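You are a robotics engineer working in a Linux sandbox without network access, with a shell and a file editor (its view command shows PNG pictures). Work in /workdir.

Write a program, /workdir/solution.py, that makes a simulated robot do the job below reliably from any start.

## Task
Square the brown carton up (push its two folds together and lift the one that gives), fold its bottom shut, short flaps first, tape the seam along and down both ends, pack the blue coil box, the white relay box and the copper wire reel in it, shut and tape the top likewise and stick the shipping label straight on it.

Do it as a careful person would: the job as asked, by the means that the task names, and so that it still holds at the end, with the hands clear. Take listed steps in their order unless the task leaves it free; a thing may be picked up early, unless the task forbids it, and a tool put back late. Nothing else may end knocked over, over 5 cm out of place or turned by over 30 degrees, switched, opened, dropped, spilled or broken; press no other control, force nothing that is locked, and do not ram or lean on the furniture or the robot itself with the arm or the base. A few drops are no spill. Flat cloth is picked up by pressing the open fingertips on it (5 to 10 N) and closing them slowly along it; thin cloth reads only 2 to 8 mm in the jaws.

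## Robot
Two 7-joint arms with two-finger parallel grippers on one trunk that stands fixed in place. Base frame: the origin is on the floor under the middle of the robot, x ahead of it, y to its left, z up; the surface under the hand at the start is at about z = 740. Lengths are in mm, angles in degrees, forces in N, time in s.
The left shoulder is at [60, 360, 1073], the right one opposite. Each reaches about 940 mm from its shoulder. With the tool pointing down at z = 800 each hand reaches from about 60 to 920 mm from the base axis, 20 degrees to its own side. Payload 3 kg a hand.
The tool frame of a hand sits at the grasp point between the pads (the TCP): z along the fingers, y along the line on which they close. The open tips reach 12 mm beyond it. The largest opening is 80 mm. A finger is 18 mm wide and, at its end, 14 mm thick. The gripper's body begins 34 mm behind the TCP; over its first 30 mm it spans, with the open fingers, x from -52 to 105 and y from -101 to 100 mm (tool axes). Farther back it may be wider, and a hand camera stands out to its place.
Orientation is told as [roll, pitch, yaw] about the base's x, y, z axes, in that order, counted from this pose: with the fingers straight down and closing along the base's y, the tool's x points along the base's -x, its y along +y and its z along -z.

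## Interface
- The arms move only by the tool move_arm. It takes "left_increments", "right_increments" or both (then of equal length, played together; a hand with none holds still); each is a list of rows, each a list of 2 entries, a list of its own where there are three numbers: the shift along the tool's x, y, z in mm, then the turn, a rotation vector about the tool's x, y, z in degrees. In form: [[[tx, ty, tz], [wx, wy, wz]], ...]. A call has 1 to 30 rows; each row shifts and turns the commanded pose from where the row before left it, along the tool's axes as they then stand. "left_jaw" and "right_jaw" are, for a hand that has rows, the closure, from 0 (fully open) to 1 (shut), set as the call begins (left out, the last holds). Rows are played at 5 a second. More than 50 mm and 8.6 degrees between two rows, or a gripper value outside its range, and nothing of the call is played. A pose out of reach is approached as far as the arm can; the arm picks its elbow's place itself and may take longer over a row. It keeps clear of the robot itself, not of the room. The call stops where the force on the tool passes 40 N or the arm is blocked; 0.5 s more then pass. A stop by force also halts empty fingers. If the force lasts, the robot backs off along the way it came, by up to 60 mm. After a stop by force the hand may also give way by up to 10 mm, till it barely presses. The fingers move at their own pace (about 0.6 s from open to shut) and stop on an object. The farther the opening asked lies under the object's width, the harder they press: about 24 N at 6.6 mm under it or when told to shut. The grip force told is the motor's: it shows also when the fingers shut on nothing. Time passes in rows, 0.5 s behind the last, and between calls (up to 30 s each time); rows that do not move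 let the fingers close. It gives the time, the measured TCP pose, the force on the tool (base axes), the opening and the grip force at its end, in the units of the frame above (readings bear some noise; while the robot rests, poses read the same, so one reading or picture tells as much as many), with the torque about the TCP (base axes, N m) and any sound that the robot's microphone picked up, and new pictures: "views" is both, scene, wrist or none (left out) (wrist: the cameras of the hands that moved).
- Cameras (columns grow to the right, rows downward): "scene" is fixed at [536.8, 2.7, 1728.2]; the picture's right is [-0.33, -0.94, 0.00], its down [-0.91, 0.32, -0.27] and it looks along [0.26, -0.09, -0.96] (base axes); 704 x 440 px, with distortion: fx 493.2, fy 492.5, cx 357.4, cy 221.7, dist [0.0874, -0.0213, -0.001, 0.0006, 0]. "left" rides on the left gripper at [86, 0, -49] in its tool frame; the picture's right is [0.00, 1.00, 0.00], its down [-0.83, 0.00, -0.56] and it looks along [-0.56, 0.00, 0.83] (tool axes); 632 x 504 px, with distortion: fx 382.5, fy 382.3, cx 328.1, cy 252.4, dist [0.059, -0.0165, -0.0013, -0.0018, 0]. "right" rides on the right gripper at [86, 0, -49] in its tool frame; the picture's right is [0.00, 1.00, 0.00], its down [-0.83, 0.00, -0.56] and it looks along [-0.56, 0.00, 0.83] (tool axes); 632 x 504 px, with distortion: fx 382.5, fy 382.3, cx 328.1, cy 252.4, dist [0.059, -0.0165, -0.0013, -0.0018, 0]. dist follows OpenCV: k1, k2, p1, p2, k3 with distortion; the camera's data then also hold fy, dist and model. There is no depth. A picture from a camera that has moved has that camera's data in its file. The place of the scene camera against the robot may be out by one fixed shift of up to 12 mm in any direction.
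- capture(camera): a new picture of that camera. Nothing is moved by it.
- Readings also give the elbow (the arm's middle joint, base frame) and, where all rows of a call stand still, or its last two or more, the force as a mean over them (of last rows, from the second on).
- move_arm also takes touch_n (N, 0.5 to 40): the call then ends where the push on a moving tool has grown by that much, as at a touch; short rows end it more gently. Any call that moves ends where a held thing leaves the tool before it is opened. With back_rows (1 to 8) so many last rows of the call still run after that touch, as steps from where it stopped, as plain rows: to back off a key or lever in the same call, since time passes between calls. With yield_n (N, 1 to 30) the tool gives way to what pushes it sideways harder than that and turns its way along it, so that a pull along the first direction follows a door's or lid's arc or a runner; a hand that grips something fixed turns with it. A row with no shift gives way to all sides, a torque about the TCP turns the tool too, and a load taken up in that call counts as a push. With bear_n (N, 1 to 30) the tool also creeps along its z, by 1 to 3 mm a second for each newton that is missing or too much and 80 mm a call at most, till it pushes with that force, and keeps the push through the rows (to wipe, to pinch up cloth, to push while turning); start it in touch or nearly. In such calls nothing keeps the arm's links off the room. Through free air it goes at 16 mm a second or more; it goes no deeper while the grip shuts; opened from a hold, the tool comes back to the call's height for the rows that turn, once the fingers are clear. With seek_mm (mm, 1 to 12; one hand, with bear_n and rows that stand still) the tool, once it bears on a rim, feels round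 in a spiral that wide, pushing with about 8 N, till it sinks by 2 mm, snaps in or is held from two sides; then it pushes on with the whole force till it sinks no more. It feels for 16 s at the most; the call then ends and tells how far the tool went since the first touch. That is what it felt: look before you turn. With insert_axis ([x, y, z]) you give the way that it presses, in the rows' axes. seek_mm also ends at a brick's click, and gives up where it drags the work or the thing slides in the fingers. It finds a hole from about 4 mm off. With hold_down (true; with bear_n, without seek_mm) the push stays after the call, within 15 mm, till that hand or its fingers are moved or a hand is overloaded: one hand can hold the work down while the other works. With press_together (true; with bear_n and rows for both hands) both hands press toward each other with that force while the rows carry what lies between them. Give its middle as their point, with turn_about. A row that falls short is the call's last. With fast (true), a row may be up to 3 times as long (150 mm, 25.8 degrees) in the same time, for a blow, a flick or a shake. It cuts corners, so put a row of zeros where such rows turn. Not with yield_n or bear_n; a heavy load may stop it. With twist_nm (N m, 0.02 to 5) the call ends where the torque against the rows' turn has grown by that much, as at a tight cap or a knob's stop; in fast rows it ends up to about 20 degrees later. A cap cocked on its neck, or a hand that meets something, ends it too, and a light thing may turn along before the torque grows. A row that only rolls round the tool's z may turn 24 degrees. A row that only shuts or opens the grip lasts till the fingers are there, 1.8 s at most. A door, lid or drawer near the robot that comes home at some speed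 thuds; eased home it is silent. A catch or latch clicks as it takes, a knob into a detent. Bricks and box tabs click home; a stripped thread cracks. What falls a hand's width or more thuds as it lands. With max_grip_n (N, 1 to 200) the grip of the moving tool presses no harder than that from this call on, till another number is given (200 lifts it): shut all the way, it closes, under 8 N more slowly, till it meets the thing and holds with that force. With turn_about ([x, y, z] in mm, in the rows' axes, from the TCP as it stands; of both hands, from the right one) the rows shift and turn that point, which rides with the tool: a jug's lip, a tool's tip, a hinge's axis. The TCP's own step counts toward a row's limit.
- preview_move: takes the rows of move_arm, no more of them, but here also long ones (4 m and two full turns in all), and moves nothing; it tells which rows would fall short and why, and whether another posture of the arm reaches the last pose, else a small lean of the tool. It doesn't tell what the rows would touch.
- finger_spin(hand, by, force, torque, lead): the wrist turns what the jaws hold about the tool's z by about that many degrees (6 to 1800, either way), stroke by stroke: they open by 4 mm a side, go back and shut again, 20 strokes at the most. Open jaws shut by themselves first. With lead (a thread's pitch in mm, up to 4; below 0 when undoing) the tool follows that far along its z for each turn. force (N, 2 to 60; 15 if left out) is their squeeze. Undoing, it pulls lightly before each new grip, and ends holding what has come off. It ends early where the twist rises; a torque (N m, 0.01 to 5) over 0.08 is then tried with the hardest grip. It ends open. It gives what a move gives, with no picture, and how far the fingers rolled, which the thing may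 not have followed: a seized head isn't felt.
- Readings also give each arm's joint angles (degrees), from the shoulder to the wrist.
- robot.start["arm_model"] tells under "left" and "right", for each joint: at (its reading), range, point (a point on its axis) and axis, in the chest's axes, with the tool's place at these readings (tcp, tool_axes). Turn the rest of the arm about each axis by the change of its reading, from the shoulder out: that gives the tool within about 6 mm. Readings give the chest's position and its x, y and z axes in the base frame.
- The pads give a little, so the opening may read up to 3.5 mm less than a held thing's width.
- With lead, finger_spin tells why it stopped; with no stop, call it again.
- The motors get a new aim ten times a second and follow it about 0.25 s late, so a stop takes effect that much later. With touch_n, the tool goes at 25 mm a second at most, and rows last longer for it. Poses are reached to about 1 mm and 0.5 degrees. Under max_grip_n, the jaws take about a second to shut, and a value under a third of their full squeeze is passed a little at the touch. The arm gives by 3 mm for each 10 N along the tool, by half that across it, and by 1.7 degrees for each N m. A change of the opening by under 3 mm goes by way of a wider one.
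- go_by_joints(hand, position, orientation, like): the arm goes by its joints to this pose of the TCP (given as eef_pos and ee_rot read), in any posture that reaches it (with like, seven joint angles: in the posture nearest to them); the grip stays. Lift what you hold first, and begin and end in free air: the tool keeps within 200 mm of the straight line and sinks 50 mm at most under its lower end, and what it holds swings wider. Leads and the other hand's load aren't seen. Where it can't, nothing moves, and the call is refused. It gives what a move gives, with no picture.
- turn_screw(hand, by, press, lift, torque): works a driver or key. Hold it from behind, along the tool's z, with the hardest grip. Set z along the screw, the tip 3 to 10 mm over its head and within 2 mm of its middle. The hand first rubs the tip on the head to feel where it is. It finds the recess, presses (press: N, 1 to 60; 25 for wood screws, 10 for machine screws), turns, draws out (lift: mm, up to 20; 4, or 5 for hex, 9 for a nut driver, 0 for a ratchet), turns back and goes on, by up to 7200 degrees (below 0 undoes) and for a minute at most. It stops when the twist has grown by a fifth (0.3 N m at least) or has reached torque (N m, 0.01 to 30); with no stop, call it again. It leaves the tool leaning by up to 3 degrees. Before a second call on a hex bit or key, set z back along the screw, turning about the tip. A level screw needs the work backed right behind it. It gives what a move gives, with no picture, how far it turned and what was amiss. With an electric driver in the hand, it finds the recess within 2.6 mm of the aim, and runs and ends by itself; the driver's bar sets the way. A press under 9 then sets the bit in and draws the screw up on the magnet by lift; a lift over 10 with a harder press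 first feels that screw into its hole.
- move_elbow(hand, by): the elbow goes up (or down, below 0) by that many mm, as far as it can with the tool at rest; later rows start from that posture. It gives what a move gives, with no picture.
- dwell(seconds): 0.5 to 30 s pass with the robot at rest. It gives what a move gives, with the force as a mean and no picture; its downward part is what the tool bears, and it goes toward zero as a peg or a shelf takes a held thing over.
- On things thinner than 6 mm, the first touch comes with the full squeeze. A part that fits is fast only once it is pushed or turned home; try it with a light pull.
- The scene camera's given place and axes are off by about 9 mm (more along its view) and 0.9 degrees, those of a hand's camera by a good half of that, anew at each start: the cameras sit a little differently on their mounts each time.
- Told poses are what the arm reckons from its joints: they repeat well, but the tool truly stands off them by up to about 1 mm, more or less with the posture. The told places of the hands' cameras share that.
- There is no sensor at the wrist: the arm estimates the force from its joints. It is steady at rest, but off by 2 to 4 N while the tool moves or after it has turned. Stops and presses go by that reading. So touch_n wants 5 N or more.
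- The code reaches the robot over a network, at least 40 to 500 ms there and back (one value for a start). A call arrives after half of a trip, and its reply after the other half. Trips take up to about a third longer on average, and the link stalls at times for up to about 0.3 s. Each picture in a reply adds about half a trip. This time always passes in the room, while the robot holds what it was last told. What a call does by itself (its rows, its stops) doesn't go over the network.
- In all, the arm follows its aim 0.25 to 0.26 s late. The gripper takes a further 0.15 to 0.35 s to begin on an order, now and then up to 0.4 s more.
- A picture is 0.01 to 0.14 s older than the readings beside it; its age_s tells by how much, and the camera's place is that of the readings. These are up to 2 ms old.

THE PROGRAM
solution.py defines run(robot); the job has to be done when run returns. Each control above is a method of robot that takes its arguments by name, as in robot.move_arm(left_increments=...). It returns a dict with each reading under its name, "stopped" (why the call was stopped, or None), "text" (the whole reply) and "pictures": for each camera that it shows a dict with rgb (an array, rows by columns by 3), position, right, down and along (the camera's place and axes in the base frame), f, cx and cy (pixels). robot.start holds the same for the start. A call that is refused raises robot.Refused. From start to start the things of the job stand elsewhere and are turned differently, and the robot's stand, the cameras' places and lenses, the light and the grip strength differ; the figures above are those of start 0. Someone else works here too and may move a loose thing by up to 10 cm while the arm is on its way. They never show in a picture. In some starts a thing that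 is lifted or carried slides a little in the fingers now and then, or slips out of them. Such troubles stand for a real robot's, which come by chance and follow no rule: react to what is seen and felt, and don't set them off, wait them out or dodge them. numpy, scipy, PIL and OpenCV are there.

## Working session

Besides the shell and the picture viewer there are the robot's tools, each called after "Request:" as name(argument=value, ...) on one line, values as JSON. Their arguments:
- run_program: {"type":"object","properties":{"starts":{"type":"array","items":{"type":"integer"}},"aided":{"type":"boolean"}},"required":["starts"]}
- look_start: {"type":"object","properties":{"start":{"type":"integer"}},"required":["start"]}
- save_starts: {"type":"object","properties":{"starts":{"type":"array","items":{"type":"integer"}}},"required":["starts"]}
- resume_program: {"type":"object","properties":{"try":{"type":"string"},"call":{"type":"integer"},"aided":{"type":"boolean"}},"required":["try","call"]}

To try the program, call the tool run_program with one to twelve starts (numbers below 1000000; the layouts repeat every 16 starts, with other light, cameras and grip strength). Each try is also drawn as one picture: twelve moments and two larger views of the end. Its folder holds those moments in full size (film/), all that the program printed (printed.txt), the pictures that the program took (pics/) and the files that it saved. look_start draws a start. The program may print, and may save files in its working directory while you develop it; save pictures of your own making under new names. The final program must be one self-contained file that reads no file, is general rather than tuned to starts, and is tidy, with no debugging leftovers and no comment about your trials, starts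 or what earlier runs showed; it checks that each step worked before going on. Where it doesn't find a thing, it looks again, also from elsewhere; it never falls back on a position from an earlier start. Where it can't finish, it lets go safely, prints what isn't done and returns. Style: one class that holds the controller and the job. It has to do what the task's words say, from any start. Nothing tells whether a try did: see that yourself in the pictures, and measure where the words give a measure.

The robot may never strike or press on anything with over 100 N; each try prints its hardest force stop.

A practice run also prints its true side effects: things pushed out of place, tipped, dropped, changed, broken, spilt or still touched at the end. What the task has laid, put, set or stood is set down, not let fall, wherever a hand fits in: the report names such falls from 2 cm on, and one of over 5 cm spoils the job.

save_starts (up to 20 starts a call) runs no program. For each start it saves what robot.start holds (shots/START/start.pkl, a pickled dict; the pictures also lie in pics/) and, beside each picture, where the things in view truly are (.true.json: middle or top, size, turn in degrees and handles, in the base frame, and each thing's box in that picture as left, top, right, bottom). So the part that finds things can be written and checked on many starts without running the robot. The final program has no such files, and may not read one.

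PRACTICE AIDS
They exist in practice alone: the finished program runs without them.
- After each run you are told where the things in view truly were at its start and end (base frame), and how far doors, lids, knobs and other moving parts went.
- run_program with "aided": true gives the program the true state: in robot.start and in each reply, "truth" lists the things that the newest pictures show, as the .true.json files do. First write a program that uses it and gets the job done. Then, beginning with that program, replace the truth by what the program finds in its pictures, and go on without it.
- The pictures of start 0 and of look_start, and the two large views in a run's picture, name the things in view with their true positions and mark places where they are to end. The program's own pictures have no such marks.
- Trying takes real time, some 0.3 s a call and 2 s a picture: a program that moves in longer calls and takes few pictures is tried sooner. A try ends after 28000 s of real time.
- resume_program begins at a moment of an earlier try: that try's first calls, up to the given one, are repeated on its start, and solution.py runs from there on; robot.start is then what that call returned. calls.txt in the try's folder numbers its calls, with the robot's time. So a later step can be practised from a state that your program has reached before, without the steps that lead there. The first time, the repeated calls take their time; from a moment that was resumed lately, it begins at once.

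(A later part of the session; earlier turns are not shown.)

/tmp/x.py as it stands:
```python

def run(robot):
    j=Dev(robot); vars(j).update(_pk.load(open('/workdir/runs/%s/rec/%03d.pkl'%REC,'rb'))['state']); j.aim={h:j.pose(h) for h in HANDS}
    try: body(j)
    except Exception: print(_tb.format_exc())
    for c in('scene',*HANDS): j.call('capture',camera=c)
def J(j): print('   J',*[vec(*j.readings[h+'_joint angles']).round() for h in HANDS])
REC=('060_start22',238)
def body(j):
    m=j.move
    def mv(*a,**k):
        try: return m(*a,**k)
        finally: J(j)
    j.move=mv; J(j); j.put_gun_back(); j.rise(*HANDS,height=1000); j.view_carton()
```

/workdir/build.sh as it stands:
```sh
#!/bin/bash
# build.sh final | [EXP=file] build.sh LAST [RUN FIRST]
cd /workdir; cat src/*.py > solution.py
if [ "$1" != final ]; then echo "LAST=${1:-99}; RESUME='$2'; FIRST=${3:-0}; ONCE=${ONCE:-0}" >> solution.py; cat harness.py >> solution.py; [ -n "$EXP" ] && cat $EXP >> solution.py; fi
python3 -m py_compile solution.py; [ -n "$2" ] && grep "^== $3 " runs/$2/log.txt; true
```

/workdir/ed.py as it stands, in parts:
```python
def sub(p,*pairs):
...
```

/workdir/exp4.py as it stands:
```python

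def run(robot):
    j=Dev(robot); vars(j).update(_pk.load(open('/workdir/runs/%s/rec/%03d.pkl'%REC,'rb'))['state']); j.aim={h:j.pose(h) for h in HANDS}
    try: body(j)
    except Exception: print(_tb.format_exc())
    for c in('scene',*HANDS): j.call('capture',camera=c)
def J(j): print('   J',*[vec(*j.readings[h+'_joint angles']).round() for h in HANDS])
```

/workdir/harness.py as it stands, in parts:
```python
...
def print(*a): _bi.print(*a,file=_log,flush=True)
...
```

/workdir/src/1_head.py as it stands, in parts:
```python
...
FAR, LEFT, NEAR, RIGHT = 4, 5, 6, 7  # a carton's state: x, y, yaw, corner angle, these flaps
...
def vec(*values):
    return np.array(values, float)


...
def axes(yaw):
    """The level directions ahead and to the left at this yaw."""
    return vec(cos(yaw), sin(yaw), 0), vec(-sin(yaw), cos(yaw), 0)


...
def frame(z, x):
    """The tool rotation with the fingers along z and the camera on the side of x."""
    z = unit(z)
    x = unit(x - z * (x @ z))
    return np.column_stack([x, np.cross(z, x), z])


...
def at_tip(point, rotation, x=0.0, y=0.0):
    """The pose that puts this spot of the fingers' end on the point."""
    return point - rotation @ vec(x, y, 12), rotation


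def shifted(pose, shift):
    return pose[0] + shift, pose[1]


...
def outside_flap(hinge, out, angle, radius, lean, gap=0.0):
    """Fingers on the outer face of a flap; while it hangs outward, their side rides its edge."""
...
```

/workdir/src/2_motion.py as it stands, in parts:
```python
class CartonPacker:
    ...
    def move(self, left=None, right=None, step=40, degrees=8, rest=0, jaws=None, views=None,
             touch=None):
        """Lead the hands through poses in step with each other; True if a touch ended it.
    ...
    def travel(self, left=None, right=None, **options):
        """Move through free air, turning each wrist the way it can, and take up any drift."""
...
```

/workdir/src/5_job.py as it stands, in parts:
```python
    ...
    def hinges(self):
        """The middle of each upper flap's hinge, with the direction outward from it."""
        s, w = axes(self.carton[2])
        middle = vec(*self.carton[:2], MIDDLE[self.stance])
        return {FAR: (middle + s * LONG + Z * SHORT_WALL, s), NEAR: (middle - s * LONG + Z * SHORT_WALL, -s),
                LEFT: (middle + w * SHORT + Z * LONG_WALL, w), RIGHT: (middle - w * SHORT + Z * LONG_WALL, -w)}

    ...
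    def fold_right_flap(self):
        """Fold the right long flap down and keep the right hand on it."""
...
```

```bash
cd /workdir; sed -n 140,408p src/1_head.py; ls runs/060_start53/rec | tr '\n' ' '
```

```text
def clearance(points, obstacles):
    return distances(points, obstacles).min()


@lru_cache(maxsize=64)
def hand_parts(opening, spacing=np.inf):
    """Blocks of the gripper in its tool frame: four of the fingers, body, plug, camera, wrist."""
    gap = opening / 2
    finger = [block((-9, 9), (gap, gap + 14), (-9, 12), spacing),
              block((-11, 11), (gap, gap + 24), (-34, -9), spacing)]
    return [*finger, *(part * vec(1, -1, 1) for part in finger),
            block((-31, 31), (-101, 101), (-100, -34), spacing),
            block((-52, -31), (-11, 11), (-100, -45), spacing),
            block((70, 105), (-22, 22), (-70, -34), spacing),
            block((-45, 45), (-45, 45), (-240, -100), 2 * spacing)]


def hand_points(poses, opening):
    points = np.vstack(hand_parts(opening, 18))
    return np.vstack([position + points @ rotation.T for position, rotation in poses])


def hand_room(hand, poses, opening, obstacles):
    """How far a hand keeps from the obstacles and the end of its reach; negative if it can't get there."""
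    spare = min(spare_reach(hand, pose) for pose in poses) + 5
    if spare < 0 or not all(-202 < wrist_roll(hand, pose) < 111 for pose in poses):
        return -1.0
    points = hand_points(poses, opening)
    points = points[points[:, 2] < max(top for _, top in obstacles) + 25]
    return min(spare, clearance(points, obstacles), points[:, 2].min() - TABLE + 5)


def shoulder(hand):
    return vec(60, 360 * HANDS[hand], 1073)


def spare_reach(hand, pose):
    """How much farther the wrist could stretch at this pose."""
    fingers = pose[1][:, 2]
    arm = pose[0] - 210 * fingers - shoulder(hand)
    along = arm @ fingers
    return 719 - np.hypot(along, np.linalg.norm(arm - along * fingers) - 88)


def within_reach(hand, pose, spare=10):
    """This pose in free air, drawn in toward the shoulder as far as need be."""
    while spare_reach(hand, pose) < spare:
        pose = shifted(pose, 4 * unit((shoulder(hand) - pose[0]) * vec(1, 1, 0)))
    return pose


def wrist_roll(hand, pose):
    """About the angle of the last joint, which turns from -209 to 119; the arms mirror each other."""
    return wrap(HANDS[hand] * (azimuth(pose[1][:, 1]) - 90 - azimuth(pose[0] - shoulder(hand))), -45)


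def tracks_along(paths, step, degrees, rest):
    """Each hand's poses row by row along its path, all passing their waypoints together."""
    length = max(map(len, paths.values()))
    paths = {hand: path + path[-1:] * (length - len(path)) for hand, path in paths.items()}
    tracks = {hand: path[:1] for hand, path in paths.items()}
    for leg in range(1, length):
        legs = {hand: vec(*increments(path[leg - 1:leg + 1])[0]) for hand, path in paths.items()}
        count = int(np.ceil(max(max(np.linalg.norm(shift) / step, np.linalg.norm(spin) / degrees)
                                for shift, spin in legs.values()) - 1e-6))
        for (hand, (shift, spin)), row in product(legs.items(), range(1, count + 1)):
            position, rotation = paths[hand][leg - 1]
            share = row / count
            pose = position + rotation @ shift * share, rotation @ turn(spin, share)
            tracks[hand].append(within_reach(hand, pose, 4) if row < count else pose)
    return {hand: track + track[-1:] * max(rest, len(track) == 1) for hand, track in tracks.items()}


def increments(poses):
    """The shift and the turn from each pose to the next, in the tool's axes."""
    return [[(a[1].T @ (b[0] - a[0])).tolist(), Rotation.from_matrix(a[1].T @ b[1]).as_rotvec(True).tolist()]
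            for a, b in zip(poses, poses[1:])]


def solve(residuals, start, prior, spread, noise):
    """Robust Gauss-Newton steps on residuals in pixels, with a Gaussian prior."""
    x = start.copy()
    for _ in range(3):
        r = residuals(x)
        slope = np.column_stack([(residuals(x + step) - r) / 0.01 for step in 0.01 * np.eye(len(x))])
        weighted = slope.T / (1 + (r / noise) ** 2) / 4
        x -= np.linalg.solve(weighted @ slope + np.diag(spread ** -2.0),
                             weighted @ r + (x - prior) / spread ** 2)
    return x


def ramp(value, low, high):
    return np.clip((value - low) / (high - low), 0, 1)


# ---------------------------------------------------------------- poses at the carton

def at_left_fold(site, lean, out, up):
    """The left fingers as a stop at the left fold of the lying carton."""
    w = axes(site[2])[1]
    return at_tip(on_table(site, up) + w * (LONG + out), leaning(w, lean), x=-9)


def at_right_fold(site, angle, press, up=0.0):
    """The right fingers pushing at the right fold, as it rises about the lower wall's edge."""
    w = axes(site[2])[1]
    out = LONG + 2 * SHORT * cos(angle) + CARD * sin(angle) - press
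    return at_tip(on_table(site, 2 * SHORT * sin(angle) - 5 + up) - w * out,
                  leaning(w, np.interp(angle, [0, 30], [5, 0])), x=9)


def astride_fold(site, angle, press, aside=0.0):
    """The right jaws, 50 mm open, astride the risen fold and pressing it toward its hinge."""
    u, w = axes(site[2])
    lean = np.interp(angle, [90, 150], [15, 0])
    drop = 50 * sin(lean)
    if angle < 90 - lean:
        aside += drop * sin(lean) / cos(lean) - CARD * sin(angle)
    else:
        aside += ((drop - CARD) * cos(angle) - CARD) / sin(angle)
    fold = on_table(site, 6.6 - drop) - w * LONG + (Z * sin(angle) - w * cos(angle)) * (2 * SHORT - press)
    return at_tip(fold + w * aside, frame(w * sin(lean) - Z * cos(lean), -u), y=-25)


def standing_place(site):
    """Where the carton is stood up: in reach of both hands, and near to where it was opened."""
    return vec(TURNING[0], np.clip(site[1], -200, TURNING[1]), 0)


def squeezing(point, yaw, half, pitch):
    """Both hands' fingertips on two opposite walls, this far to either side of the point."""
    s, w = axes(yaw)
    down = s * sin(pitch) - Z * cos(pitch)
    return [at_tip(point + side * w * half, frame(down * cos(42) - side * w * sin(42), side * w), x=-9)
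            for side in HANDS.values()]


def tumbling(tumble, start, end, progress, lift, press):
    """Both hands' poses part of the way through a turn of the carton between them."""
    place, angle = start + (end - start) * progress, tumble.angle * progress
    s, w = axes(place[2])
    middle = on_table(place, tumble.heights[0] * cos(angle) + tumble.heights[1] * abs(sin(angle)) + lift)
    point = middle + turn(w, angle) @ (s * tumble.grip[0] + Z * tumble.grip[1])
    return squeezing(point, place[2], tumble.half - press, tumble.pitch - angle)


# Turns of the carton between both hands: the angle, the heights of its middle before and after,
# half its width, the grip's place (ahead, up) from its middle, and the hands' pitch at first.
STAND_UP = SimpleNamespace(angle=90, heights=(78.5, 126.1), half=113.5, grip=(-15, 36.5), pitch=50)
SWIVEL = SimpleNamespace(angle=0, heights=(126.1, 0), half=78.5, grip=(-20, 15), pitch=25)
ONTO_END = SimpleNamespace(angle=-90, heights=(126.1, 113.5), half=78.5, grip=(0, 16), pitch=-40)
ONTO_BOTTOM = SimpleNamespace(angle=-90, heights=(113.5, 52.1), half=78.5, grip=(16, 50), pitch=-52)


def outside_flap(hinge, out, angle, radius, lean, gap=0.0):
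    """Fingers on the outer face of a flap; while it hangs outward, their side rides its edge."""
    along, face = Z * cos(angle) - out * sin(angle), out * cos(angle) + Z * sin(angle)
    rotation = leaning(out, lean)
    if angle < -lean:
        edge = hinge + along * FLAP + face * CARD
        return at_tip(edge + rotation[:, 2] * (FLAP - radius) + out * (gap + 2), rotation, x=-9)
    return at_tip(hinge + along * radius + face * (CARD + gap), rotation,
                  x=9 if face @ rotation[:, 0] < 0 else -9)


def inside_flap(hinge, out, angle, radius, lean, gap=0.0):
    """Fingertips on the inner face of a flap."""
    along, face = Z * cos(angle) - out * sin(angle), out * cos(angle) + Z * sin(angle)
    return at_tip(hinge + along * radius - face * gap, leaning(out, lean), x=9)


def rolling(top, yaw, along, height, slope, pitch, press):
    """The right hand's pose that presses the gun's roller on a point of the seam's line.

    The surface there faces `slope` degrees from up toward +s; the gun points `pitch` degrees
    down. `press` is about the force, by which the arm and the gun in the jaws give way.
    """
    s, w = axes(yaw)
    normal = s * sin(slope) + Z * cos(slope)
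    ahead, back = s * cos(pitch) - Z * sin(pitch), s * sin(pitch) + Z * cos(pitch)
    roller = top + s * along + Z * height + 12 * normal - press * (0.4 * normal + back * (back @ normal))
    return roller - 178 * ahead + 36 * back, frame(w, -ahead)


# ---------------------------------------------------------------- models

def carton_plates(state, stance):
    """The corners of the carton's four walls and eight flaps, for a state and a stance.

    Lying, its place is that of the wall on the table; else that of its middle.
    """
    across = SHORT * vec(cos(state[3]), sin(state[3]), 0)
    corners = np.array([LONG * X - across, LONG * X + across, across - LONG * X, -LONG * X - across])
    along = np.roll(corners, -1, axis=0) - corners
    along /= np.linalg.norm(along, axis=1, keepdims=True)
    out = np.cross(along, Z)
    ends = np.stack([corners, np.roll(corners, -1, axis=0)], axis=1)
    rim = np.outer([SHORT_WALL, LONG_WALL] * 2, Z)

    def slabs(ends, span, thickness):
        steps = np.stack([0 * span, span, thickness, span + thickness], axis=1)
        return (ends[:, :, None] + steps[:, None]).reshape(4, 8, 3)

    plates = [slabs(ends - rim[:, None], 2 * rim, CARD * out)]
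    lower = np.full(4, 0.0 if stance in ("lying", "bottom up") else 90.0)
    for up, angles in ((1, state[4:8, None]), (-1, lower[:, None])):
        face = out * cos(angles) + up * Z * sin(angles)
        hinge = (ends + (up * rim + CARD / 2 * (out - face))[:, None]
                 + 3 * np.stack([along, -along], axis=1))
        plates.append(slabs(hinge, FLAP * (up * Z * cos(angles) - out * sin(angles)), CARD * face))
    plates = np.concatenate(plates)
    if stance == "lying":
        return placed((plates + across) @ np.array([-Y, Z, -X]) + CARD * Z, state)
    if stance == "on end":
        plates = plates @ np.array([-Z, Y, X])
    return placed(plates + (MIDDLE[stance] - TABLE) * Z, state)


# How each thing looks: `zones` are areas of one tone each, painted in order inside a margin
# of the tone `round`; the outline of `parts` is an edge in `feature`; `solids` are obstacles.
# For the goods, `pack` is the hand's lean, the grip's shift from the middle and its depth,
# then the fingers' place (s, w, height) in the carton and their lean along the seam.
THINGS = {
    BLUE: SimpleNamespace(
        size=(95, 52, 36), period=180, round="not blue", feature="not blue",
        zones=[("blue", plate(95, 52, 36)), ("light", plate(80, 38, 36))],
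        parts=[plate(80, 38, 36)], solids=[plate(95, 52, 0, 36)],
        pack=(20, 30, 12, (60, 50, 45.6), 27)),
    WHITE: SimpleNamespace(
        size=(70, 45, 34), period=180, round="table", feature="bright",
        zones=[("white", plate(70, 45, 34)), ("print", plate(48, 26, 34))],
        parts=[plate(70, 45, 34)], solids=[plate(70, 45, 0, 34)],
        pack=(20, 15, 12, (-6, 50, 34.6), 0)),
    REEL: SimpleNamespace(
        size=(50, 50, 40), period=1, round="not dark", feature="dark",
        zones=[("dark", disc(25, 40))],
        parts=[disc(25, 40)], solids=[disc(25, 0, 40)],
        pack=(-33, 0, 16, (-6, -35, 31.6), 0)),
    GUN: SimpleNamespace(  # its place is that of the grip on its handle
        size=(40, 22.5, 38), period=360, round="not red", feature="red",
        zones=[("card", disc(52, 52, x=74, y=26.5)), ("red", disc(35, 53, x=74, y=26.5)),
               ("red", block((-110, 8), (-10, 10), (43,)))],
        parts=[disc(35.5, 53, x=74, y=26.5), block((-116, 14), (-10, 10), (15, 42))],
        solids=[disc(54, 0, 58, x=74, y=26.5), block((-116, 30), (-11, 40), (0, 44)),
                block((110, 192), (-50, 10), (0, 58))]),
    LABEL: SimpleNamespace(  # its yaw points from its free end into the feeder
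        period=360, round="any", feature="bright",
        zones=[("dark", block((-14, 92), (-58, 58), (74.6,))), ("light", plate(100, 64, 74.6))],
        parts=[plate(100, 64, 74.6)],
        solids=[block((-26, 96), (-61, 61), (0, 75)), plate(100, 64, 0, 75)]),
}
GOODS = (BLUE, WHITE, REEL)

# The gun's handle and its roll of tape, in the frame of the hand that holds it.
HELD_GUN = block((-14, 90), (-10.5, 10.5), (-13.4, -5)), disc(53, -24, 24, x=-74, y=26.5)

# Edge features: weights on (warmth, redness, brightness), their range, the least step.
FEATURES = {
    "card": ((1, 0, 0), 0.05, 0.45, 0.15),
    "not card": ((-1, 0, 0), -0.45, -0.05, 0.15),
    "not blue": ((1, 0, 0), -0.8, -0.05, 0.2),
    "red": ((0, 1, 0), 0.4, 0.9, 0.15),
    "bright": ((0, 0, 1), -1.0, 1.5, 0.06),
    "dark": ((-1, 0, -1), -0.5, 1.4, 0.2),
}


001.pkl 002.pkl 003.pkl 004.pkl 005.pkl 006.pkl 007.pkl 014.pkl 016.pkl 017.pkl 024.pkl 026.pkl 027.pkl 034.pkl 036.pkl 037.pkl 044.pkl 046.pkl 049.pkl 054.pkl 056.pkl 067.pkl 077.pkl 079.pkl 087.pkl 089.pkl 095.pkl 099.pkl 103.pkl 109.pkl 110.pkl 111.pkl 115.pkl 117.pkl 123.pkl 128.pkl 132.pkl 136.pkl 142.pkl 143.pkl 144.pkl 149.pkl 151.pkl 157.pkl 161.pkl 162.pkl 163.pkl 166.pkl 172.pkl 176.pkl 180.pkl 184.pkl 190.pkl 193.pkl 195.pkl 200.pkl 230.pkl 231.pkl 233.pkl 234.pkl 236.pkl 244.pkl 252.pkl 255.pkl 263.pkl 269.pkl 273.pkl 277.pkl 278.pkl 279.pkl 280.pkl 288.pkl 289.pkl 291.pkl 292.pkl 293.pkl 294.pkl 301.pkl 302.pkl 303.pkl 304.pkl 305.pkl 312.pkl 313.pkl 318.pkl 323.pkl 326.pkl 328.pkl 333.pkl 359.pkl 360.pkl 362.pkl 363.pkl 365.pkl 366.pkl 370.pkl 372.pkl 382.pkl 384.pkl 385.pkl 
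```

```bash
cd /workdir; cat exp4.py > /tmp/x.py; cat >> /tmp/x.py <<'E'
REC=('060_start53',103)
def T(j):
    T={x['name'][13:]:x for x in j.fresh if x['name'].startswith('brown carton')}
    print('      ',T.get('',{}).get('centre'),T.get('',{}).get('yaw'),' '.join(''.join(w[0] for w in n.split())+'=%d'%t['now'] for n,t in sorted(T.items()) if 'now' in t))
def body(j):
    j.carton=vec(696,-134,-29,88,67,-55,69,-56)
    hinge, out = j.hinges()[RIGHT]
    def at(angle, gap=0.0):
        return outside_flap(hinge + 20 * axes(j.carton[2])[0], out, angle, 58 if angle < 50 else 50, 42, gap)
    j.move(left=j.aim['left'],right=j.aim['right'],views='both'); T(j)
    for a in (-30,-10,0,10,20,35):
        j.move(left=j.aim['left'],right=at(a,-2),step=8,rest=2,views='both'); T(j)
E
EXP=/tmp/x.py ./build.sh 10
```

```text
(no output)
```

Request:
resume_program(try="060_start53", call=106, aided=true)

```text
start 53: the program ran to its end; ended at 338 s after 10 calls; force stops 0; side effects: sp carton left bottom is still touched; sp carton back bottom is still touched; sp carton right bottom is still touched; sp carton front bottom is still touched; picture: runs/062_start53/film.png
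truly, at the start (base frame, mm): brown carton middle [799.0, -300.0, 742.0], turned -95.0 degrees; blue coil box middle [705.0, -53.0, 758.0], turned -149.0 degrees; brown carton inside top [755.0, -296.0, 818.0], turned -95.0 degrees; white relay box middle [641.0, 225.0, 757.0], turned 54.0 degrees; copper wire reel middle [701.0, 53.0, 760.0], turned -165.0 degrees; shipping label middle [854.0, 15.0, 815.0], turned -101.0 degrees; brown carton front bottom flap middle [711.0, -292.0, 742.0], turned to 0.0 degrees (shut 90.0, open 0.0); brown carton left bottom flap middle [718.0, -258.0, 748.0], turned to 0.0 degrees (shut 90.0, open 0.0); brown carton back bottom flap middle [698.0, -442.0, 751.0], turned to 0.0 degrees (shut 90.0, open 0.0); brown carton right bottom flap middle [699.0, -477.0, 744.0], turned to -0.0 degrees (shut 90.0, open 0.0); brown carton left wall middle [803.0, -265.0, 748.0], turned to 2.0 degrees (shut 90.0, open 0.0)
truly, at the end (base frame, mm): brown carton middle [661.0, -207.0, 870.0], turned -27.0 degrees; blue coil box middle [706.0, 163.0, 758.0], turned 150.0 degrees; white relay box middle [601.0, 295.0, 757.0], turned 90.0 degrees; copper wire reel middle [601.0, 189.0, 760.0], turned -165.0 degrees; shipping label middle [854.0, 15.0, 815.0], turned -101.0 degrees; brown carton front bottom flap middle [673.0, -184.0, 950.0], turned to 38.5 degrees (shut 90.0, open 0.0); brown carton back wall middle [736.0, -73.0, 866.0], turned to 92.3 degrees (shut 90.0, open 0.0); brown carton back bottom flap middle [752.0, -43.0, 937.0], turned to -57.2 degrees (shut 90.0, open 0.0); brown carton left bottom flap middle [630.0, -106.0, 900.0], turned to 112.6 degrees (shut 90.0, open 0.0); brown carton right bottom flap middle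 [766.0, -172.0, 909.0], turned to 98.8 degrees (shut 90.0, open 0.0); brown carton back top flap middle [736.0, -74.0, 778.0], turned to -1.4 degrees (shut 90.0, open 0.0); brown carton front top flap middle [660.0, -208.0, 781.0], turned to 0.9 degrees (shut 90.0, open 0.0); brown carton right top flap middle [797.0, -193.0, 783.0], turned to -0.0 degrees (shut 90.0, open 0.0); label feeder middle [886.0, 8.0, 777.0], turned -101.0 degrees; masking tape middle [790.0, 255.0, 752.0], turned -90.0 degrees; leaflet middle [1070.0, -305.0, 873.0], turned -99.0 degrees
truly, parts that move: brown carton front bottom flap turns from 90 (shut) to 0 (open) degrees: 0 at the start, -108.1 to 38.5 on the way, 38.5 at the end; brown carton left bottom flap turns from 90 (shut) to 0 (open) degrees: 0 at the start, 0 to 126.4 on the way, 112.6 at the end; brown carton back bottom flap turns from 90 (shut) to 0 (open) degrees: 0 at the start, -107.7 to 0 on the way, -57.2 at the end; brown carton right bottom flap turns from 90 (shut) to 0 (open) degrees: -0 at the start, -0 to 119.9 on the way, 98.8 at the end; brown carton left wall turns from 90 (shut) to 0 (open) degrees: 2 at the start, 2 to 135 on the way, 87.4 at the end; brown carton back wall turns from 90 (shut) to 0 (open) degrees: 178 at the start, 45 to 178 on the way, 92.3 at the end; brown carton left top flap turns from 90 (shut) to 0 (open) degrees: 0 at the start, 0 to 0 on the way, 0 at the end; brown carton front top flap turns from 90 (shut) to 0 (open) degrees: 0 at the start, -0.7 to 1.2 on the way, 0.9 at the end
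```

```bash
cd /workdir; cut -c1-220 runs/062_start53/log.txt; ./py rec.py 062_start53 3 0.8 1 3 5 >/dev/null; cat rec.py | head -40
```

```text
104 321.0 body l[713 -98 912] e0.0 F[1 2 6] w79.5 r[ 631 -292  946] e0.3 F[-2  1  2] w40.3  PIC
       [659.0, -207.0, 866.0] -27.0 bbf=-58 btf=0 bw=92 fbf=-55 ftf=1 lbf=112 ltf=0 lw=87 rbf=98 rw=87
105 324.4 body l[713 -97 912] e0.6 F[1 2 7] w79.5 r[ 655 -249  971] e1.7 F[-4 -3  1] w40.3  PIC
       [660.0, -207.0, 867.0] -27.0 bbf=-58 btf=0 bw=92 fbf=-24 ftf=0 lbf=112 rbf=98 rtf=0 rw=87
106 326.8 body l[714 -97 912] e0.9 F[2 3 6] w79.5 r[ 664 -233  978] e1.1 F[-3 -2  0] w40.3  PIC
       [660.0, -207.0, 868.0] -27.0 bbf=-58 btf=0 bw=92 fbf=-5 ftf=0 lbf=112 rbf=98 rw=87
107 329.1 body l[714 -97 913] e1.1 F[2 3 7] w79.5 r[ 669 -224  979] e0.9 F[-4 -2  0] w40.3  PIC
       [660.0, -207.0, 869.0] -27.0 bbf=-57 btf=-1 bw=92 fbf=4 ftf=0 lbf=112 rbf=98 rw=87
108 331.3 body l[714 -96 913] e1.4 F[2 3 7] w79.5 r[ 674 -215  978] e1.0 F[-4 -2  1] w40.3  PIC
       [661.0, -207.0, 869.0] -27.0 bbf=-57 btf=-1 bw=92 fbf=14 ftf=0 lbf=112 rbf=98 rw=87
109 333.6 body l[714 -96 912] e1.7 F[3 3 6] w79.5 r[ 679 -206  976] e1.2 F[-4 -3  1] w40.3  PIC
       [661.0, -207.0, 870.0] -27.0 bbf=-57 btf=-1 bw=92 fbf=24 ftf=0 lbf=112 rbf=98
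110 335.8 body l[714 -96 912] e1.8 F[3 3 6] w79.5 r[ 685 -195  969] e1.5 F[-4 -3  2] w40.3  PIC
       [661.0, -207.0, 870.0] -27.0 bbf=-57 btf=-1 bw=92 fbf=38 ftf=0 lbf=112 rbf=98 rtf=0
import sys,pickle,glob,time,numpy as np,json
from types import SimpleNamespace as NS
exec(''.join(open(f).read() for f in sorted(glob.glob('/workdir/src/*.py'))))
np.set_printoptions(precision=1,suppress=True,linewidth=200)
def raw(run,n):
    d=pickle.load(open('/workdir/runs/%s/rec/%03d.pkl'%(run,n),'rb'))
    for p in d['pictures'].values(): p['rgb']=cv2.imdecode(p['rgb'],1)[:,:,::-1].copy()
    return d
def load(run,n,j=None):
    d=raw(run,n)
    if j is None:
        j=CartonPacker(NS(start=d['readings'])); vars(j).update(d['state'])
    j.readings=d['readings']; j.pictures={c:j.develop(c,p) for c,p in d['pictures'].items()}
    for c,p in d['pictures'].items():
        P=j.pictures[c]; P.rgb=cv2.undistort(p['rgb'],P.lens,vec(*p['dist']))
    j.truth={t['name']:t for t in d['truth']}
    return j
def recs(run): return sorted(int(f[-7:-4]) for f in glob.glob('/workdir/runs/%s/rec/*.pkl'%run))
def draw(j,P,parts=(),scale=1,col=(0,255,0),im=None):
    if im is None: im=cv2.resize(P.rgb[:,:,::-1].copy(),None,fx=scale,fy=scale,interpolation=cv2.INTER_CUBIC)
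    for part in parts:
        px,d=j.project(P,np.array(part))
        if d.min()>15: cv2.polylines(im,[cv2.convexHull(np.int32(((px+.5)*scale-.5)*16))],True,col,1,cv2.LINE_AA,4)
    return im
def sheet(ims,cols,out='pics/a.png'):
    h=max(i.shape[0] for i in ims); w=max(i.shape[1] for i in ims); rows=-(-len(ims)//cols)
    M=np.zeros((h*rows,w*cols,3),np.uint8)
    for k,i in enumerate(ims): M[k//cols*h:k//cols*h+i.shape[0],k%cols*w:k%cols*w+i.shape[1]]=i
    cv2.imwrite(out,M)
if __name__=='__main__':  # rec.py run cols scale n[:cams] ...
    run=sys.argv[1]; ims=[]; sc=float(sys.argv[3])
    for a in sys.argv[4:]:
        n,_,cams=a.partition(':'); d=raw(run,int(n))
        for c,p in d['pictures'].items():
            if not cams or c[0] in cams:
                im=cv2.resize(p['rgb'][:,:,::-1],None,fx=sc,fy=sc,interpolation=cv2.INTER_AREA if sc<1 else cv2.INTER_CUBIC)
                if c!='scene': im=im[::-1,::-1].copy()
                cv2.putText(im,n+c[0],(3,14),0,.5,(0,255,255),1); ims.append(im)
    sheet(ims,int(sys.argv[2]))Traceback (most recent call last):
  File "/workdir/rec.py", line 33, in <module>
    n,_,cams=a.partition(':'); d=raw(run,int(n))
                                 ~~~^^^^^^^^^^^^
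  File "/workdir/rec.py", line 6, in raw
    d=pickle.load(open('/workdir/runs/%s/rec/%03d.pkl'%(run,n),'rb'))
                  ~~~~^^^^^^^^^^^^^^^^^^^^^^^^^^^^^^^^^^^^^^^^^^^^^^
FileNotFoundError: [Errno 2] No such file or directory: '/workdir/runs/062_start53/rec/001.pkl'
```

View /workdir/pics/a.png

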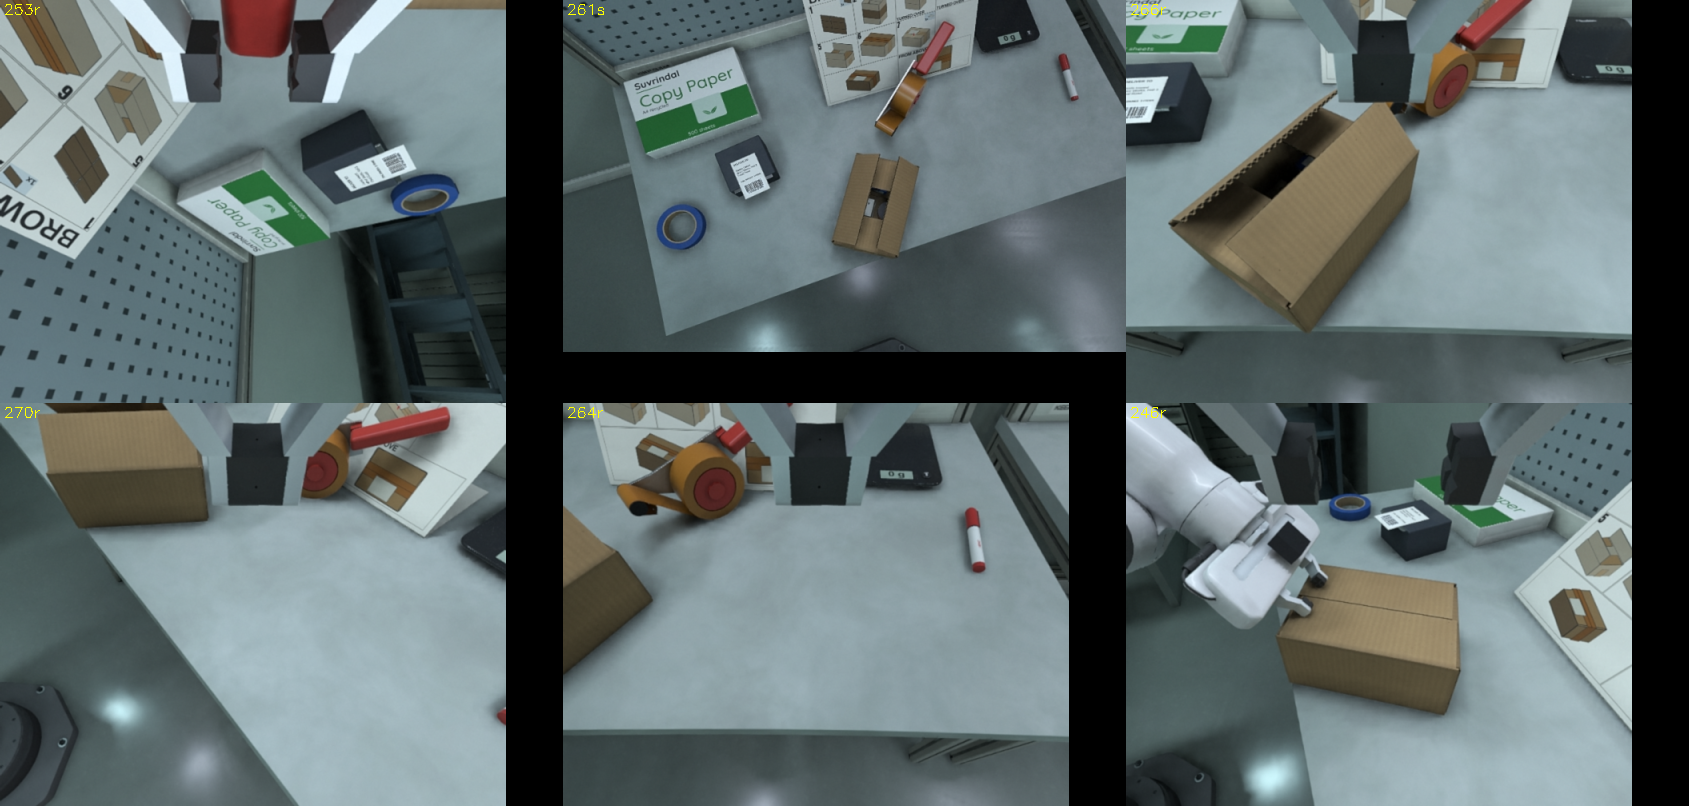

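```bash
cd /workdir; ./py rec.py 060_start53 3 0.9 109 110 111 142 143 144; sed -n 104,110p runs/060_start53/calls.txt; grep -E "^10[78] " runs/060_start53/log.txt | cut -c1-400
```

```text
104 315.8 s move_arm
105 317.8 s move_arm
106 320.1 s move_arm
107 324.9 s move_arm
108 327.9 s move_arm
109 328.2 s capture
110 328.8 s capture
108 327.9 seal>shut>fold_right_flap r[ 702 -170  957] e27.3 F[-3 -4  6] w42.2   STOP stopped in row 11 (right hand): the force on the tool passed its limit at 40 N (the readings are fro
108 327.9 seal>shut>fold_right_flap r[ 702 -170  957] e27.3 F[-3 -4  6] w42.2   STOP stopped in row 11 (right hand): the force on the tool passed its limit at 40 N (the readings are fro
```

View /workdir/pics/a.png

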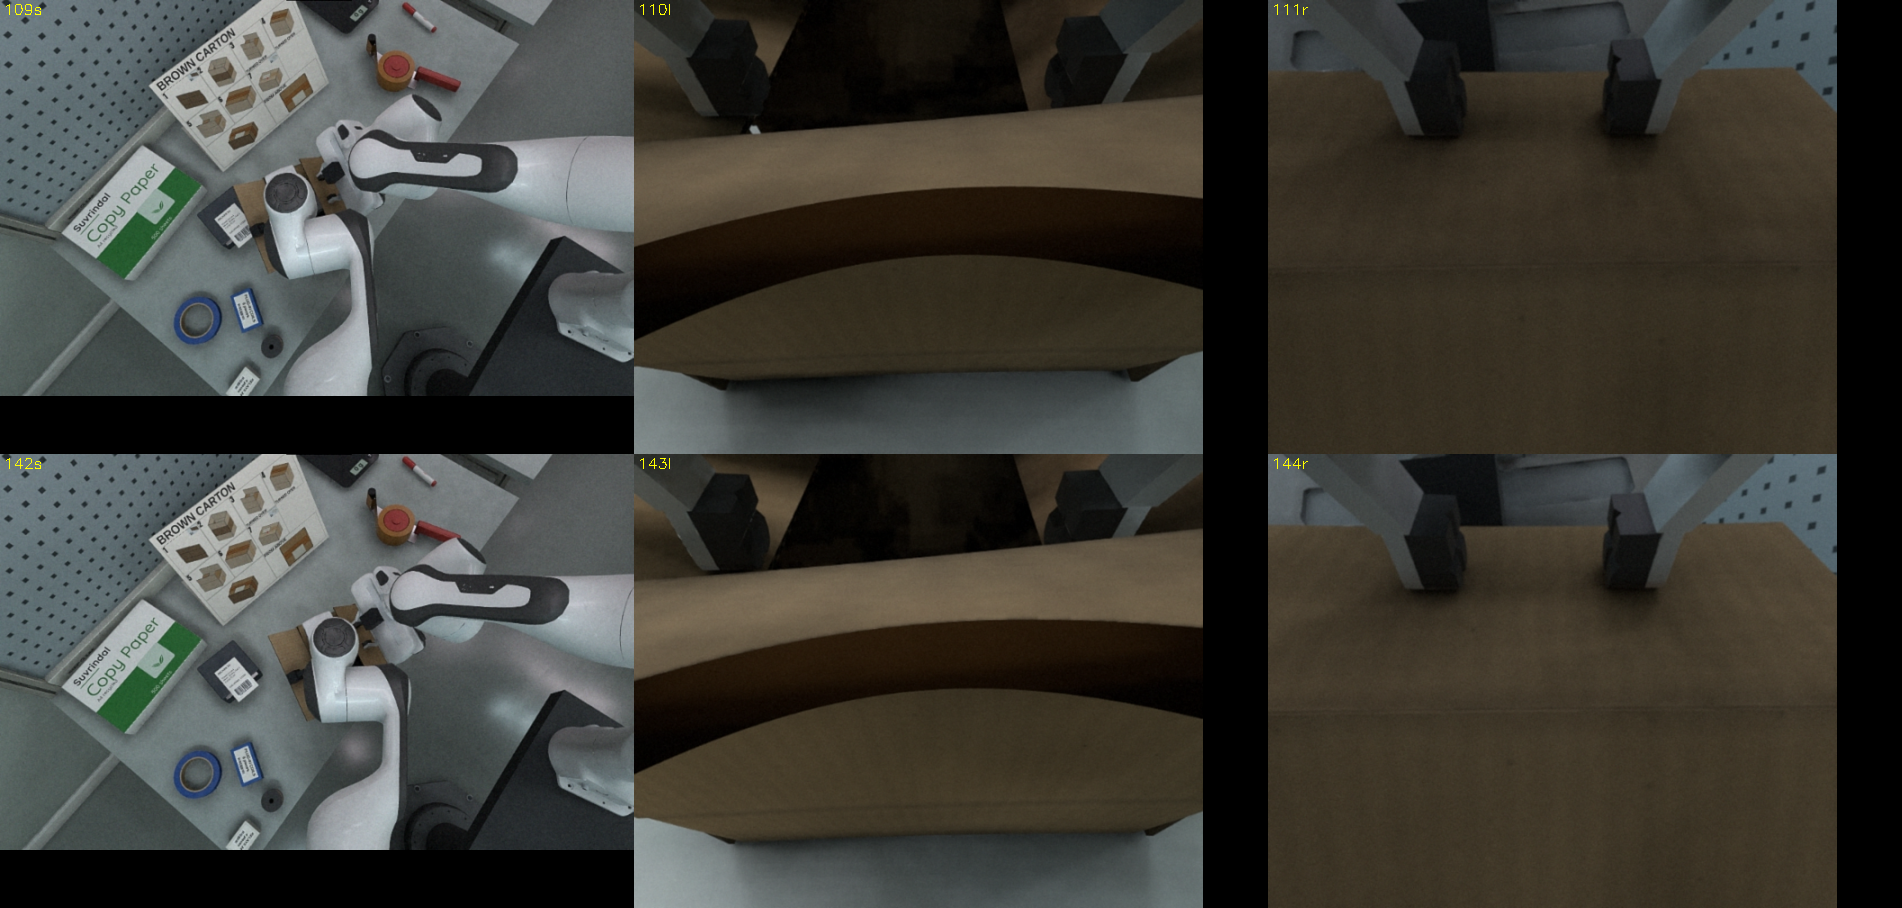

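```bash
cd /workdir; python3 - <<'E'
s=open('/tmp/x.py').read()
s=s[:s.index("    j.move(left=j.aim['left'],right=j.aim['right']")]+'''    j.move(right=[at(a,-2) for a in np.arange(-56,12,11)],step=12,views='both'); T(j)
    for a in (21,32,43):
        j.move(left=j.aim['left'],right=at(a,-2),step=12,views='both'); T(j)
'''
open('/tmp/x.py','w').write(s)
E
EXP=/tmp/x.py ./build.sh 10
```

```text
(no output)
```

Request:
resume_program(try="060_start53", call=106, aided=true)

```text
start 53: the program ran to its end; ended at 330 s after 7 calls; force stops 0; side effects: sp carton left bottom is still touched; sp carton back bottom is still touched; sp carton right bottom is still touched; sp carton front bottom is still touched; picture: runs/063_start53/film.png
truly, at the start (base frame, mm): brown carton middle [799.0, -300.0, 742.0], turned -95.0 degrees; blue coil box middle [705.0, -53.0, 758.0], turned -149.0 degrees; brown carton inside top [755.0, -296.0, 818.0], turned -95.0 degrees; white relay box middle [641.0, 225.0, 757.0], turned 54.0 degrees; copper wire reel middle [701.0, 53.0, 760.0], turned -165.0 degrees; shipping label middle [854.0, 15.0, 815.0], turned -101.0 degrees; brown carton front bottom flap middle [711.0, -292.0, 742.0], turned to 0.0 degrees (shut 90.0, open 0.0); brown carton left bottom flap middle [718.0, -258.0, 748.0], turned to 0.0 degrees (shut 90.0, open 0.0); brown carton back bottom flap middle [698.0, -442.0, 751.0], turned to 0.0 degrees (shut 90.0, open 0.0); brown carton right bottom flap middle [699.0, -477.0, 744.0], turned to -0.0 degrees (shut 90.0, open 0.0); brown carton left wall middle [803.0, -265.0, 748.0], turned to 2.0 degrees (shut 90.0, open 0.0)
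truly, at the end (base frame, mm): brown carton middle [661.0, -207.0, 870.0], turned -27.0 degrees; blue coil box middle [706.0, 163.0, 758.0], turned 150.0 degrees; white relay box middle [601.0, 295.0, 757.0], turned 90.0 degrees; copper wire reel middle [601.0, 189.0, 760.0], turned -165.0 degrees; shipping label middle [854.0, 15.0, 815.0], turned -101.0 degrees; brown carton front bottom flap middle [675.0, -181.0, 947.0], turned to 45.9 degrees (shut 90.0, open 0.0); brown carton back wall middle [736.0, -73.0, 866.0], turned to 92.3 degrees (shut 90.0, open 0.0); brown carton back bottom flap middle [752.0, -43.0, 937.0], turned to -57.0 degrees (shut 90.0, open 0.0); brown carton left bottom flap middle [630.0, -106.0, 900.0], turned to 112.8 degrees (shut 90.0, open 0.0); brown carton right bottom flap middle [766.0, -172.0, 909.0], turned to 98.9 degrees (shut 90.0, open 0.0); brown carton back top flap middle [736.0, -74.0, 778.0], turned to -1.3 degrees (shut 90.0, open 0.0); brown carton front top flap middle [661.0, -209.0, 782.0], turned to 1.2 degrees (shut 90.0, open 0.0); brown carton right top flap middle [797.0, -193.0, 784.0], turned to -0.0 degrees (shut 90.0, open 0.0); label feeder middle [886.0, 8.0, 777.0], turned -101.0 degrees; masking tape middle [790.0, 255.0, 752.0], turned -90.0 degrees; leaflet middle [1070.0, -305.0, 873.0], turned -99.0 degrees
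truly, parts that move: brown carton front bottom flap turns from 90 (shut) to 0 (open) degrees: 0 at the start, -55.8 to 45.9 on the way, 45.9 at the end; brown carton left bottom flap turns from 90 (shut) to 0 (open) degrees: 0 at the start, 0 to 112.8 on the way, 112.8 at the end; brown carton back bottom flap turns from 90 (shut) to 0 (open) degrees: 0 at the start, -58.7 to 0 on the way, -57 at the end; brown carton right bottom flap turns from 90 (shut) to 0 (open) degrees: -0 at the start, -0 to 98.9 on the way, 98.9 at the end; brown carton left wall turns from 90 (shut) to 0 (open) degrees: 2 at the start, 2 to 87.4 on the way, 87.4 at the end; brown carton back wall turns from 90 (shut) to 0 (open) degrees: 92.6 at the start, 92.3 to 92.6 on the way, 92.3 at the end; brown carton right wall turns from 90 (shut) to 0 (open) degrees: 87.4 at the start, 87.4 to 87.6 on the way, 87.6 at the end; brown carton back top flap turns from 90 (shut) to 0 (open) degrees: -0.1 at the start, -2.3 to -0.1 on the way, -1.3 at the end
```

```bash
cd /workdir; cut -c1-220 runs/063_start53/log.txt
```

```text
104 323.0 body r[ 674 -215  978] e0.6 F[-4 -2  1] w40.3  PIC
       [661.0, -207.0, 871.0] -27.0 bbf=-56 btf=-2 bw=92 fbf=13 ftf=1 lbf=112 rbf=98 rtf=0 rw=87
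105 324.5 body l[714 -96 913] e1.8 F[1 3 7] w79.9 r[ 679 -206  976] e1.4 F[-4 -3  1] w40.3  PIC
       [661.0, -207.0, 871.0] -27.0 bbf=-56 btf=-2 bw=92 fbf=24 ftf=1 lbf=112 rbf=98 rtf=0
106 326.1 body l[714 -96 913] e1.8 F[2 3 7] w79.5 r[ 683 -198  971] e1.8 F[-3 -3  2] w40.0  PIC
       [661.0, -207.0, 871.0] -27.0 bbf=-56 btf=-2 bw=92 fbf=35 ftf=1 lbf=112 rbf=98 rtf=0
107 327.8 body l[714 -96 912] e1.9 F[2 4 7] w79.5 r[ 688 -190  964] e2.1 F[-4 -5  3] w40.3  PIC
       [661.0, -207.0, 871.0] -27.0 bbf=-56 btf=-1 bw=92 fbf=45 ftf=1 lbf=112 rbf=98 rtf=0
```

```bash
cd /workdir; python3 - <<'E'
s=open('/tmp/x.py').read()
s=s[:s.index("    j.carton=vec(696")]+'''    j.pictures={}; print(j.carton)
    import pickle
    j.carton=vec(696,-134,-29,88,67,-55,69,-56)
    hinge, out = j.hinges()[RIGHT]
    def at(angle, gap=0.0):
        return outside_flap(hinge + 20 * axes(j.carton[2])[0], out, angle, 58 if angle < 50 else 50, 42, gap)
    j.move(right=[at(angle, -2 * (angle < 50)) for angle in (*np.arange(-56, 88, 11), 92, 96)],step=12,rest=2,views='both'); T(j)
'''
open('/tmp/x.py','w').write(s)
E
EXP=/tmp/x.py ./build.sh 10
```

```text
(no output)
```

Request:
resume_program(try="060_start53", call=106, aided=true)

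```text
start 53: the program ran to its end; ended at 328 s after 4 calls; force stops 0; side effects: sp carton left bottom is still touched; sp carton back bottom is still touched; sp carton right bottom is still touched; sp carton front bottom is still touched; picture: runs/064_start53/film.png
truly, at the start (base frame, mm): brown carton middle [799.0, -300.0, 742.0], turned -95.0 degrees; blue coil box middle [705.0, -53.0, 758.0], turned -149.0 degrees; brown carton inside top [755.0, -296.0, 818.0], turned -95.0 degrees; white relay box middle [641.0, 225.0, 757.0], turned 54.0 degrees; copper wire reel middle [701.0, 53.0, 760.0], turned -165.0 degrees; shipping label middle [854.0, 15.0, 815.0], turned -101.0 degrees; brown carton front bottom flap middle [711.0, -292.0, 742.0], turned to 0.0 degrees (shut 90.0, open 0.0); brown carton left bottom flap middle [718.0, -258.0, 748.0], turned to 0.0 degrees (shut 90.0, open 0.0); brown carton back bottom flap middle [698.0, -442.0, 751.0], turned to 0.0 degrees (shut 90.0, open 0.0); brown carton right bottom flap middle [699.0, -477.0, 744.0], turned to -0.0 degrees (shut 90.0, open 0.0); brown carton left wall middle [803.0, -265.0, 748.0], turned to 2.0 degrees (shut 90.0, open 0.0)
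truly, at the end (base frame, mm): brown carton middle [661.0, -206.0, 866.0], turned -27.0 degrees; blue coil box middle [706.0, 163.0, 758.0], turned 150.0 degrees; white relay box middle [601.0, 295.0, 757.0], turned 90.0 degrees; copper wire reel middle [601.0, 189.0, 760.0], turned -165.0 degrees; shipping label middle [854.0, 15.0, 815.0], turned -101.0 degrees; brown carton front bottom flap middle [679.0, -172.0, 917.0], turned to 89.8 degrees (shut 90.0, open 0.0); brown carton back wall middle [737.0, -72.0, 866.0], turned to 92.5 degrees (shut 90.0, open 0.0); brown carton right bottom flap middle [766.0, -172.0, 907.0], turned to 98.6 degrees (shut 90.0, open 0.0); brown carton back bottom flap middle [752.0, -43.0, 937.0], turned to -58.7 degrees (shut 90.0, open 0.0); brown carton left bottom flap middle [630.0, -106.0, 899.0], turned to 112.4 degrees (shut 90.0, open 0.0); brown carton back top flap middle [736.0, -73.0, 778.0], turned to 1.9 degrees (shut 90.0, open 0.0); brown carton front top flap middle [662.0, -205.0, 778.0], turned to 2.1 degrees (shut 90.0, open 0.0); label feeder middle [886.0, 8.0, 777.0], turned -101.0 degrees; masking tape middle [790.0, 255.0, 752.0], turned -90.0 degrees; leaflet middle [1070.0, -305.0, 873.0], turned -99.0 degrees
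truly, parts that move: brown carton front bottom flap turns from 90 (shut) to 0 (open) degrees: 0 at the start, -55.8 to 89.8 on the way, 89.8 at the end; brown carton left bottom flap turns from 90 (shut) to 0 (open) degrees: 0 at the start, 0 to 112.4 on the way, 112.4 at the end; brown carton back bottom flap turns from 90 (shut) to 0 (open) degrees: 0 at the start, -58.7 to 0 on the way, -58.7 at the end; brown carton right bottom flap turns from 90 (shut) to 0 (open) degrees: -0 at the start, -0 to 98.6 on the way, 98.6 at the end; brown carton left wall turns from 90 (shut) to 0 (open) degrees: 2 at the start, 2 to 87.4 on the way, 87.4 at the end; brown carton back wall turns from 90 (shut) to 0 (open) degrees: 92.6 at the start, 92.5 to 92.6 on the way, 92.5 at the end; brown carton right wall turns from 90 (shut) to 0 (open) degrees: 87.4 at the start, 87.4 to 87.4 on the way, 87.4 at the end; brown carton back top flap turns from 90 (shut) to 0 (open) degrees: -0.1 at the start, -0.1 to 2 on the way, 1.9 at the end
```

```bash
cd /workdir; cut -c1-220 runs/064_start53/log.txt
```

```text
[ 689.4 -131.4  -28.9   80.7   65.   -54.8   65.   -55. ]
104 325.4 body r[ 701 -168  934] e4.0 F[-3 -1  8] w40.3  PIC
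       [661.0, -206.0, 866.0] -27.0 bbf=-58 btf=2 bw=92 fbf=89 ftf=2 lbf=112 rbf=98 rtf=0
```

```bash
cd /workdir; cat > /tmp/e.py <<'E'
from ed import sub
sub('5', ('    def fold_right_flap(self):','        self.carton[[NEAR, FAR, RIGHT]] = 90'), '''    def fold_right_flap(self, hold=None):
        """Fold the right long flap down and keep the right hand on it.

        The left hand, if it holds the short flaps down, presses harder while the push is sideways.
        """
        hinge, out = self.hinges()[RIGHT]
        first = min(self.carton[RIGHT], 80)
        angles = (*np.arange(first, 88, 11), 92, 96)

        def at(angle, gap=0.0):
            radius = np.interp(angle, [-45, -25, 5, 60], [60, 67, 67, 50])
            return outside_flap(hinge + 20 * axes(self.carton[2])[0], out, angle, radius, 42, gap)

        self.travel(right=[shifted(at(first, 24), 70 * Z), at(first, 24)], jaws={"right": 40})
        self.move(hold and [shifted(hold, np.interp(angle, [10, 40], [-28, -19]) * Z) for angle in angles],
                  [at(angle, -2 * (angle < 50)) for angle in angles], step=12, rest=2)
''',
'''            self.fold_right_flap()
            self.move(left=[shifted(hold, 15''','''            self.fold_right_flap(hold)
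            self.move(left=[shifted(hold, 15''')
E
./py /tmp/e.py; cat ed.py; grep -n -A22 "def fold_right_flap" src/5_job.py
python3 - <<'E'
s=open('/tmp/x.py').read()
s=s[:s.index("    hinge, out = j.hinges()")]+'''    hinge, out = j.hinges()[RIGHT]
    s, w = axes(j.carton[2])
    hold = at_tip(j.hinges()[LEFT][0] - 35 * w, frame(0.1 * s - 0.05 * w - Z, w))
    def at(angle, gap=0.0):
        radius = np.interp(angle, [-45, -25, 5, 60], [60, 67, 67, 50])
        return outside_flap(hinge + 20 * axes(j.carton[2])[0], out, angle, radius, 42, gap)
    A=(*np.arange(-56, 88, 11), 92, 96)
    for angles in (A[:3],A[3:5],A[5:7],A[7:10],A[10:]):
        j.move([shifted(hold, np.interp(angle, [10, 40], [-28, -19]) * Z) for angle in angles],[at(angle, -2 * (angle < 50)) for angle in angles], step=12,views='both'); T(j)
'''
open('/tmp/x.py','w').write(s)
E
EXP=/tmp/x.py ./build.sh 10
```

```text
def sub(p,*pairs):
    import glob
    p=glob.glob('/workdir/src/%s*'%p)[0] if len(p)==1 else '/workdir/'+p
    s=open(p).read()
    for a,b in zip(pairs[::2],pairs[1::2]):
        try:
            if isinstance(a,tuple):
                i=s.index(a[0]); k=s.index(a[1],i) if a[1] else len(s); s=s[:i]+b+s[k:]
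            else:
                s.index(a); s=s.replace(a,b)
        except ValueError: print('NOT FOUND',p,repr(a)[:150])
    open(p,'w').write(s)
325:    def fold_right_flap(self, hold=None):
326-        """Fold the right long flap down and keep the right hand on it.
327-
328-        The left hand, if it holds the short flaps down, presses harder while the push is sideways.
329-        """
330-        hinge, out = self.hinges()[RIGHT]
331-        first = min(self.carton[RIGHT], 80)
332-        angles = (*np.arange(first, 88, 11), 92, 96)
333-
334-        def at(angle, gap=0.0):
335-            radius = np.interp(angle, [-45, -25, 5, 60], [60, 67, 67, 50])
336-            return outside_flap(hinge + 20 * axes(self.carton[2])[0], out, angle, radius, 42, gap)
337-
338-        self.travel(right=[shifted(at(first, 24), 70 * Z), at(first, 24)], jaws={"right": 40})
339-        self.move(hold and [shifted(hold, np.interp(angle, [10, 40], [-28, -19]) * Z) for angle in angles],
340-                  [at(angle, -2 * (angle < 50)) for angle in angles], step=12, rest=2)
341-        self.carton[[NEAR, FAR, RIGHT]] = 90
342-
343-    def astride_seam(self, angle, gap=0.0, up=0.0):
344-        """The left hand at the left flap's near end; once that is shut, on both long flaps."""
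345-        hinge, w = self.hinges()[LEFT]
346-        s = axes(self.carton[2])[0]
347-        if angle < 0:
```

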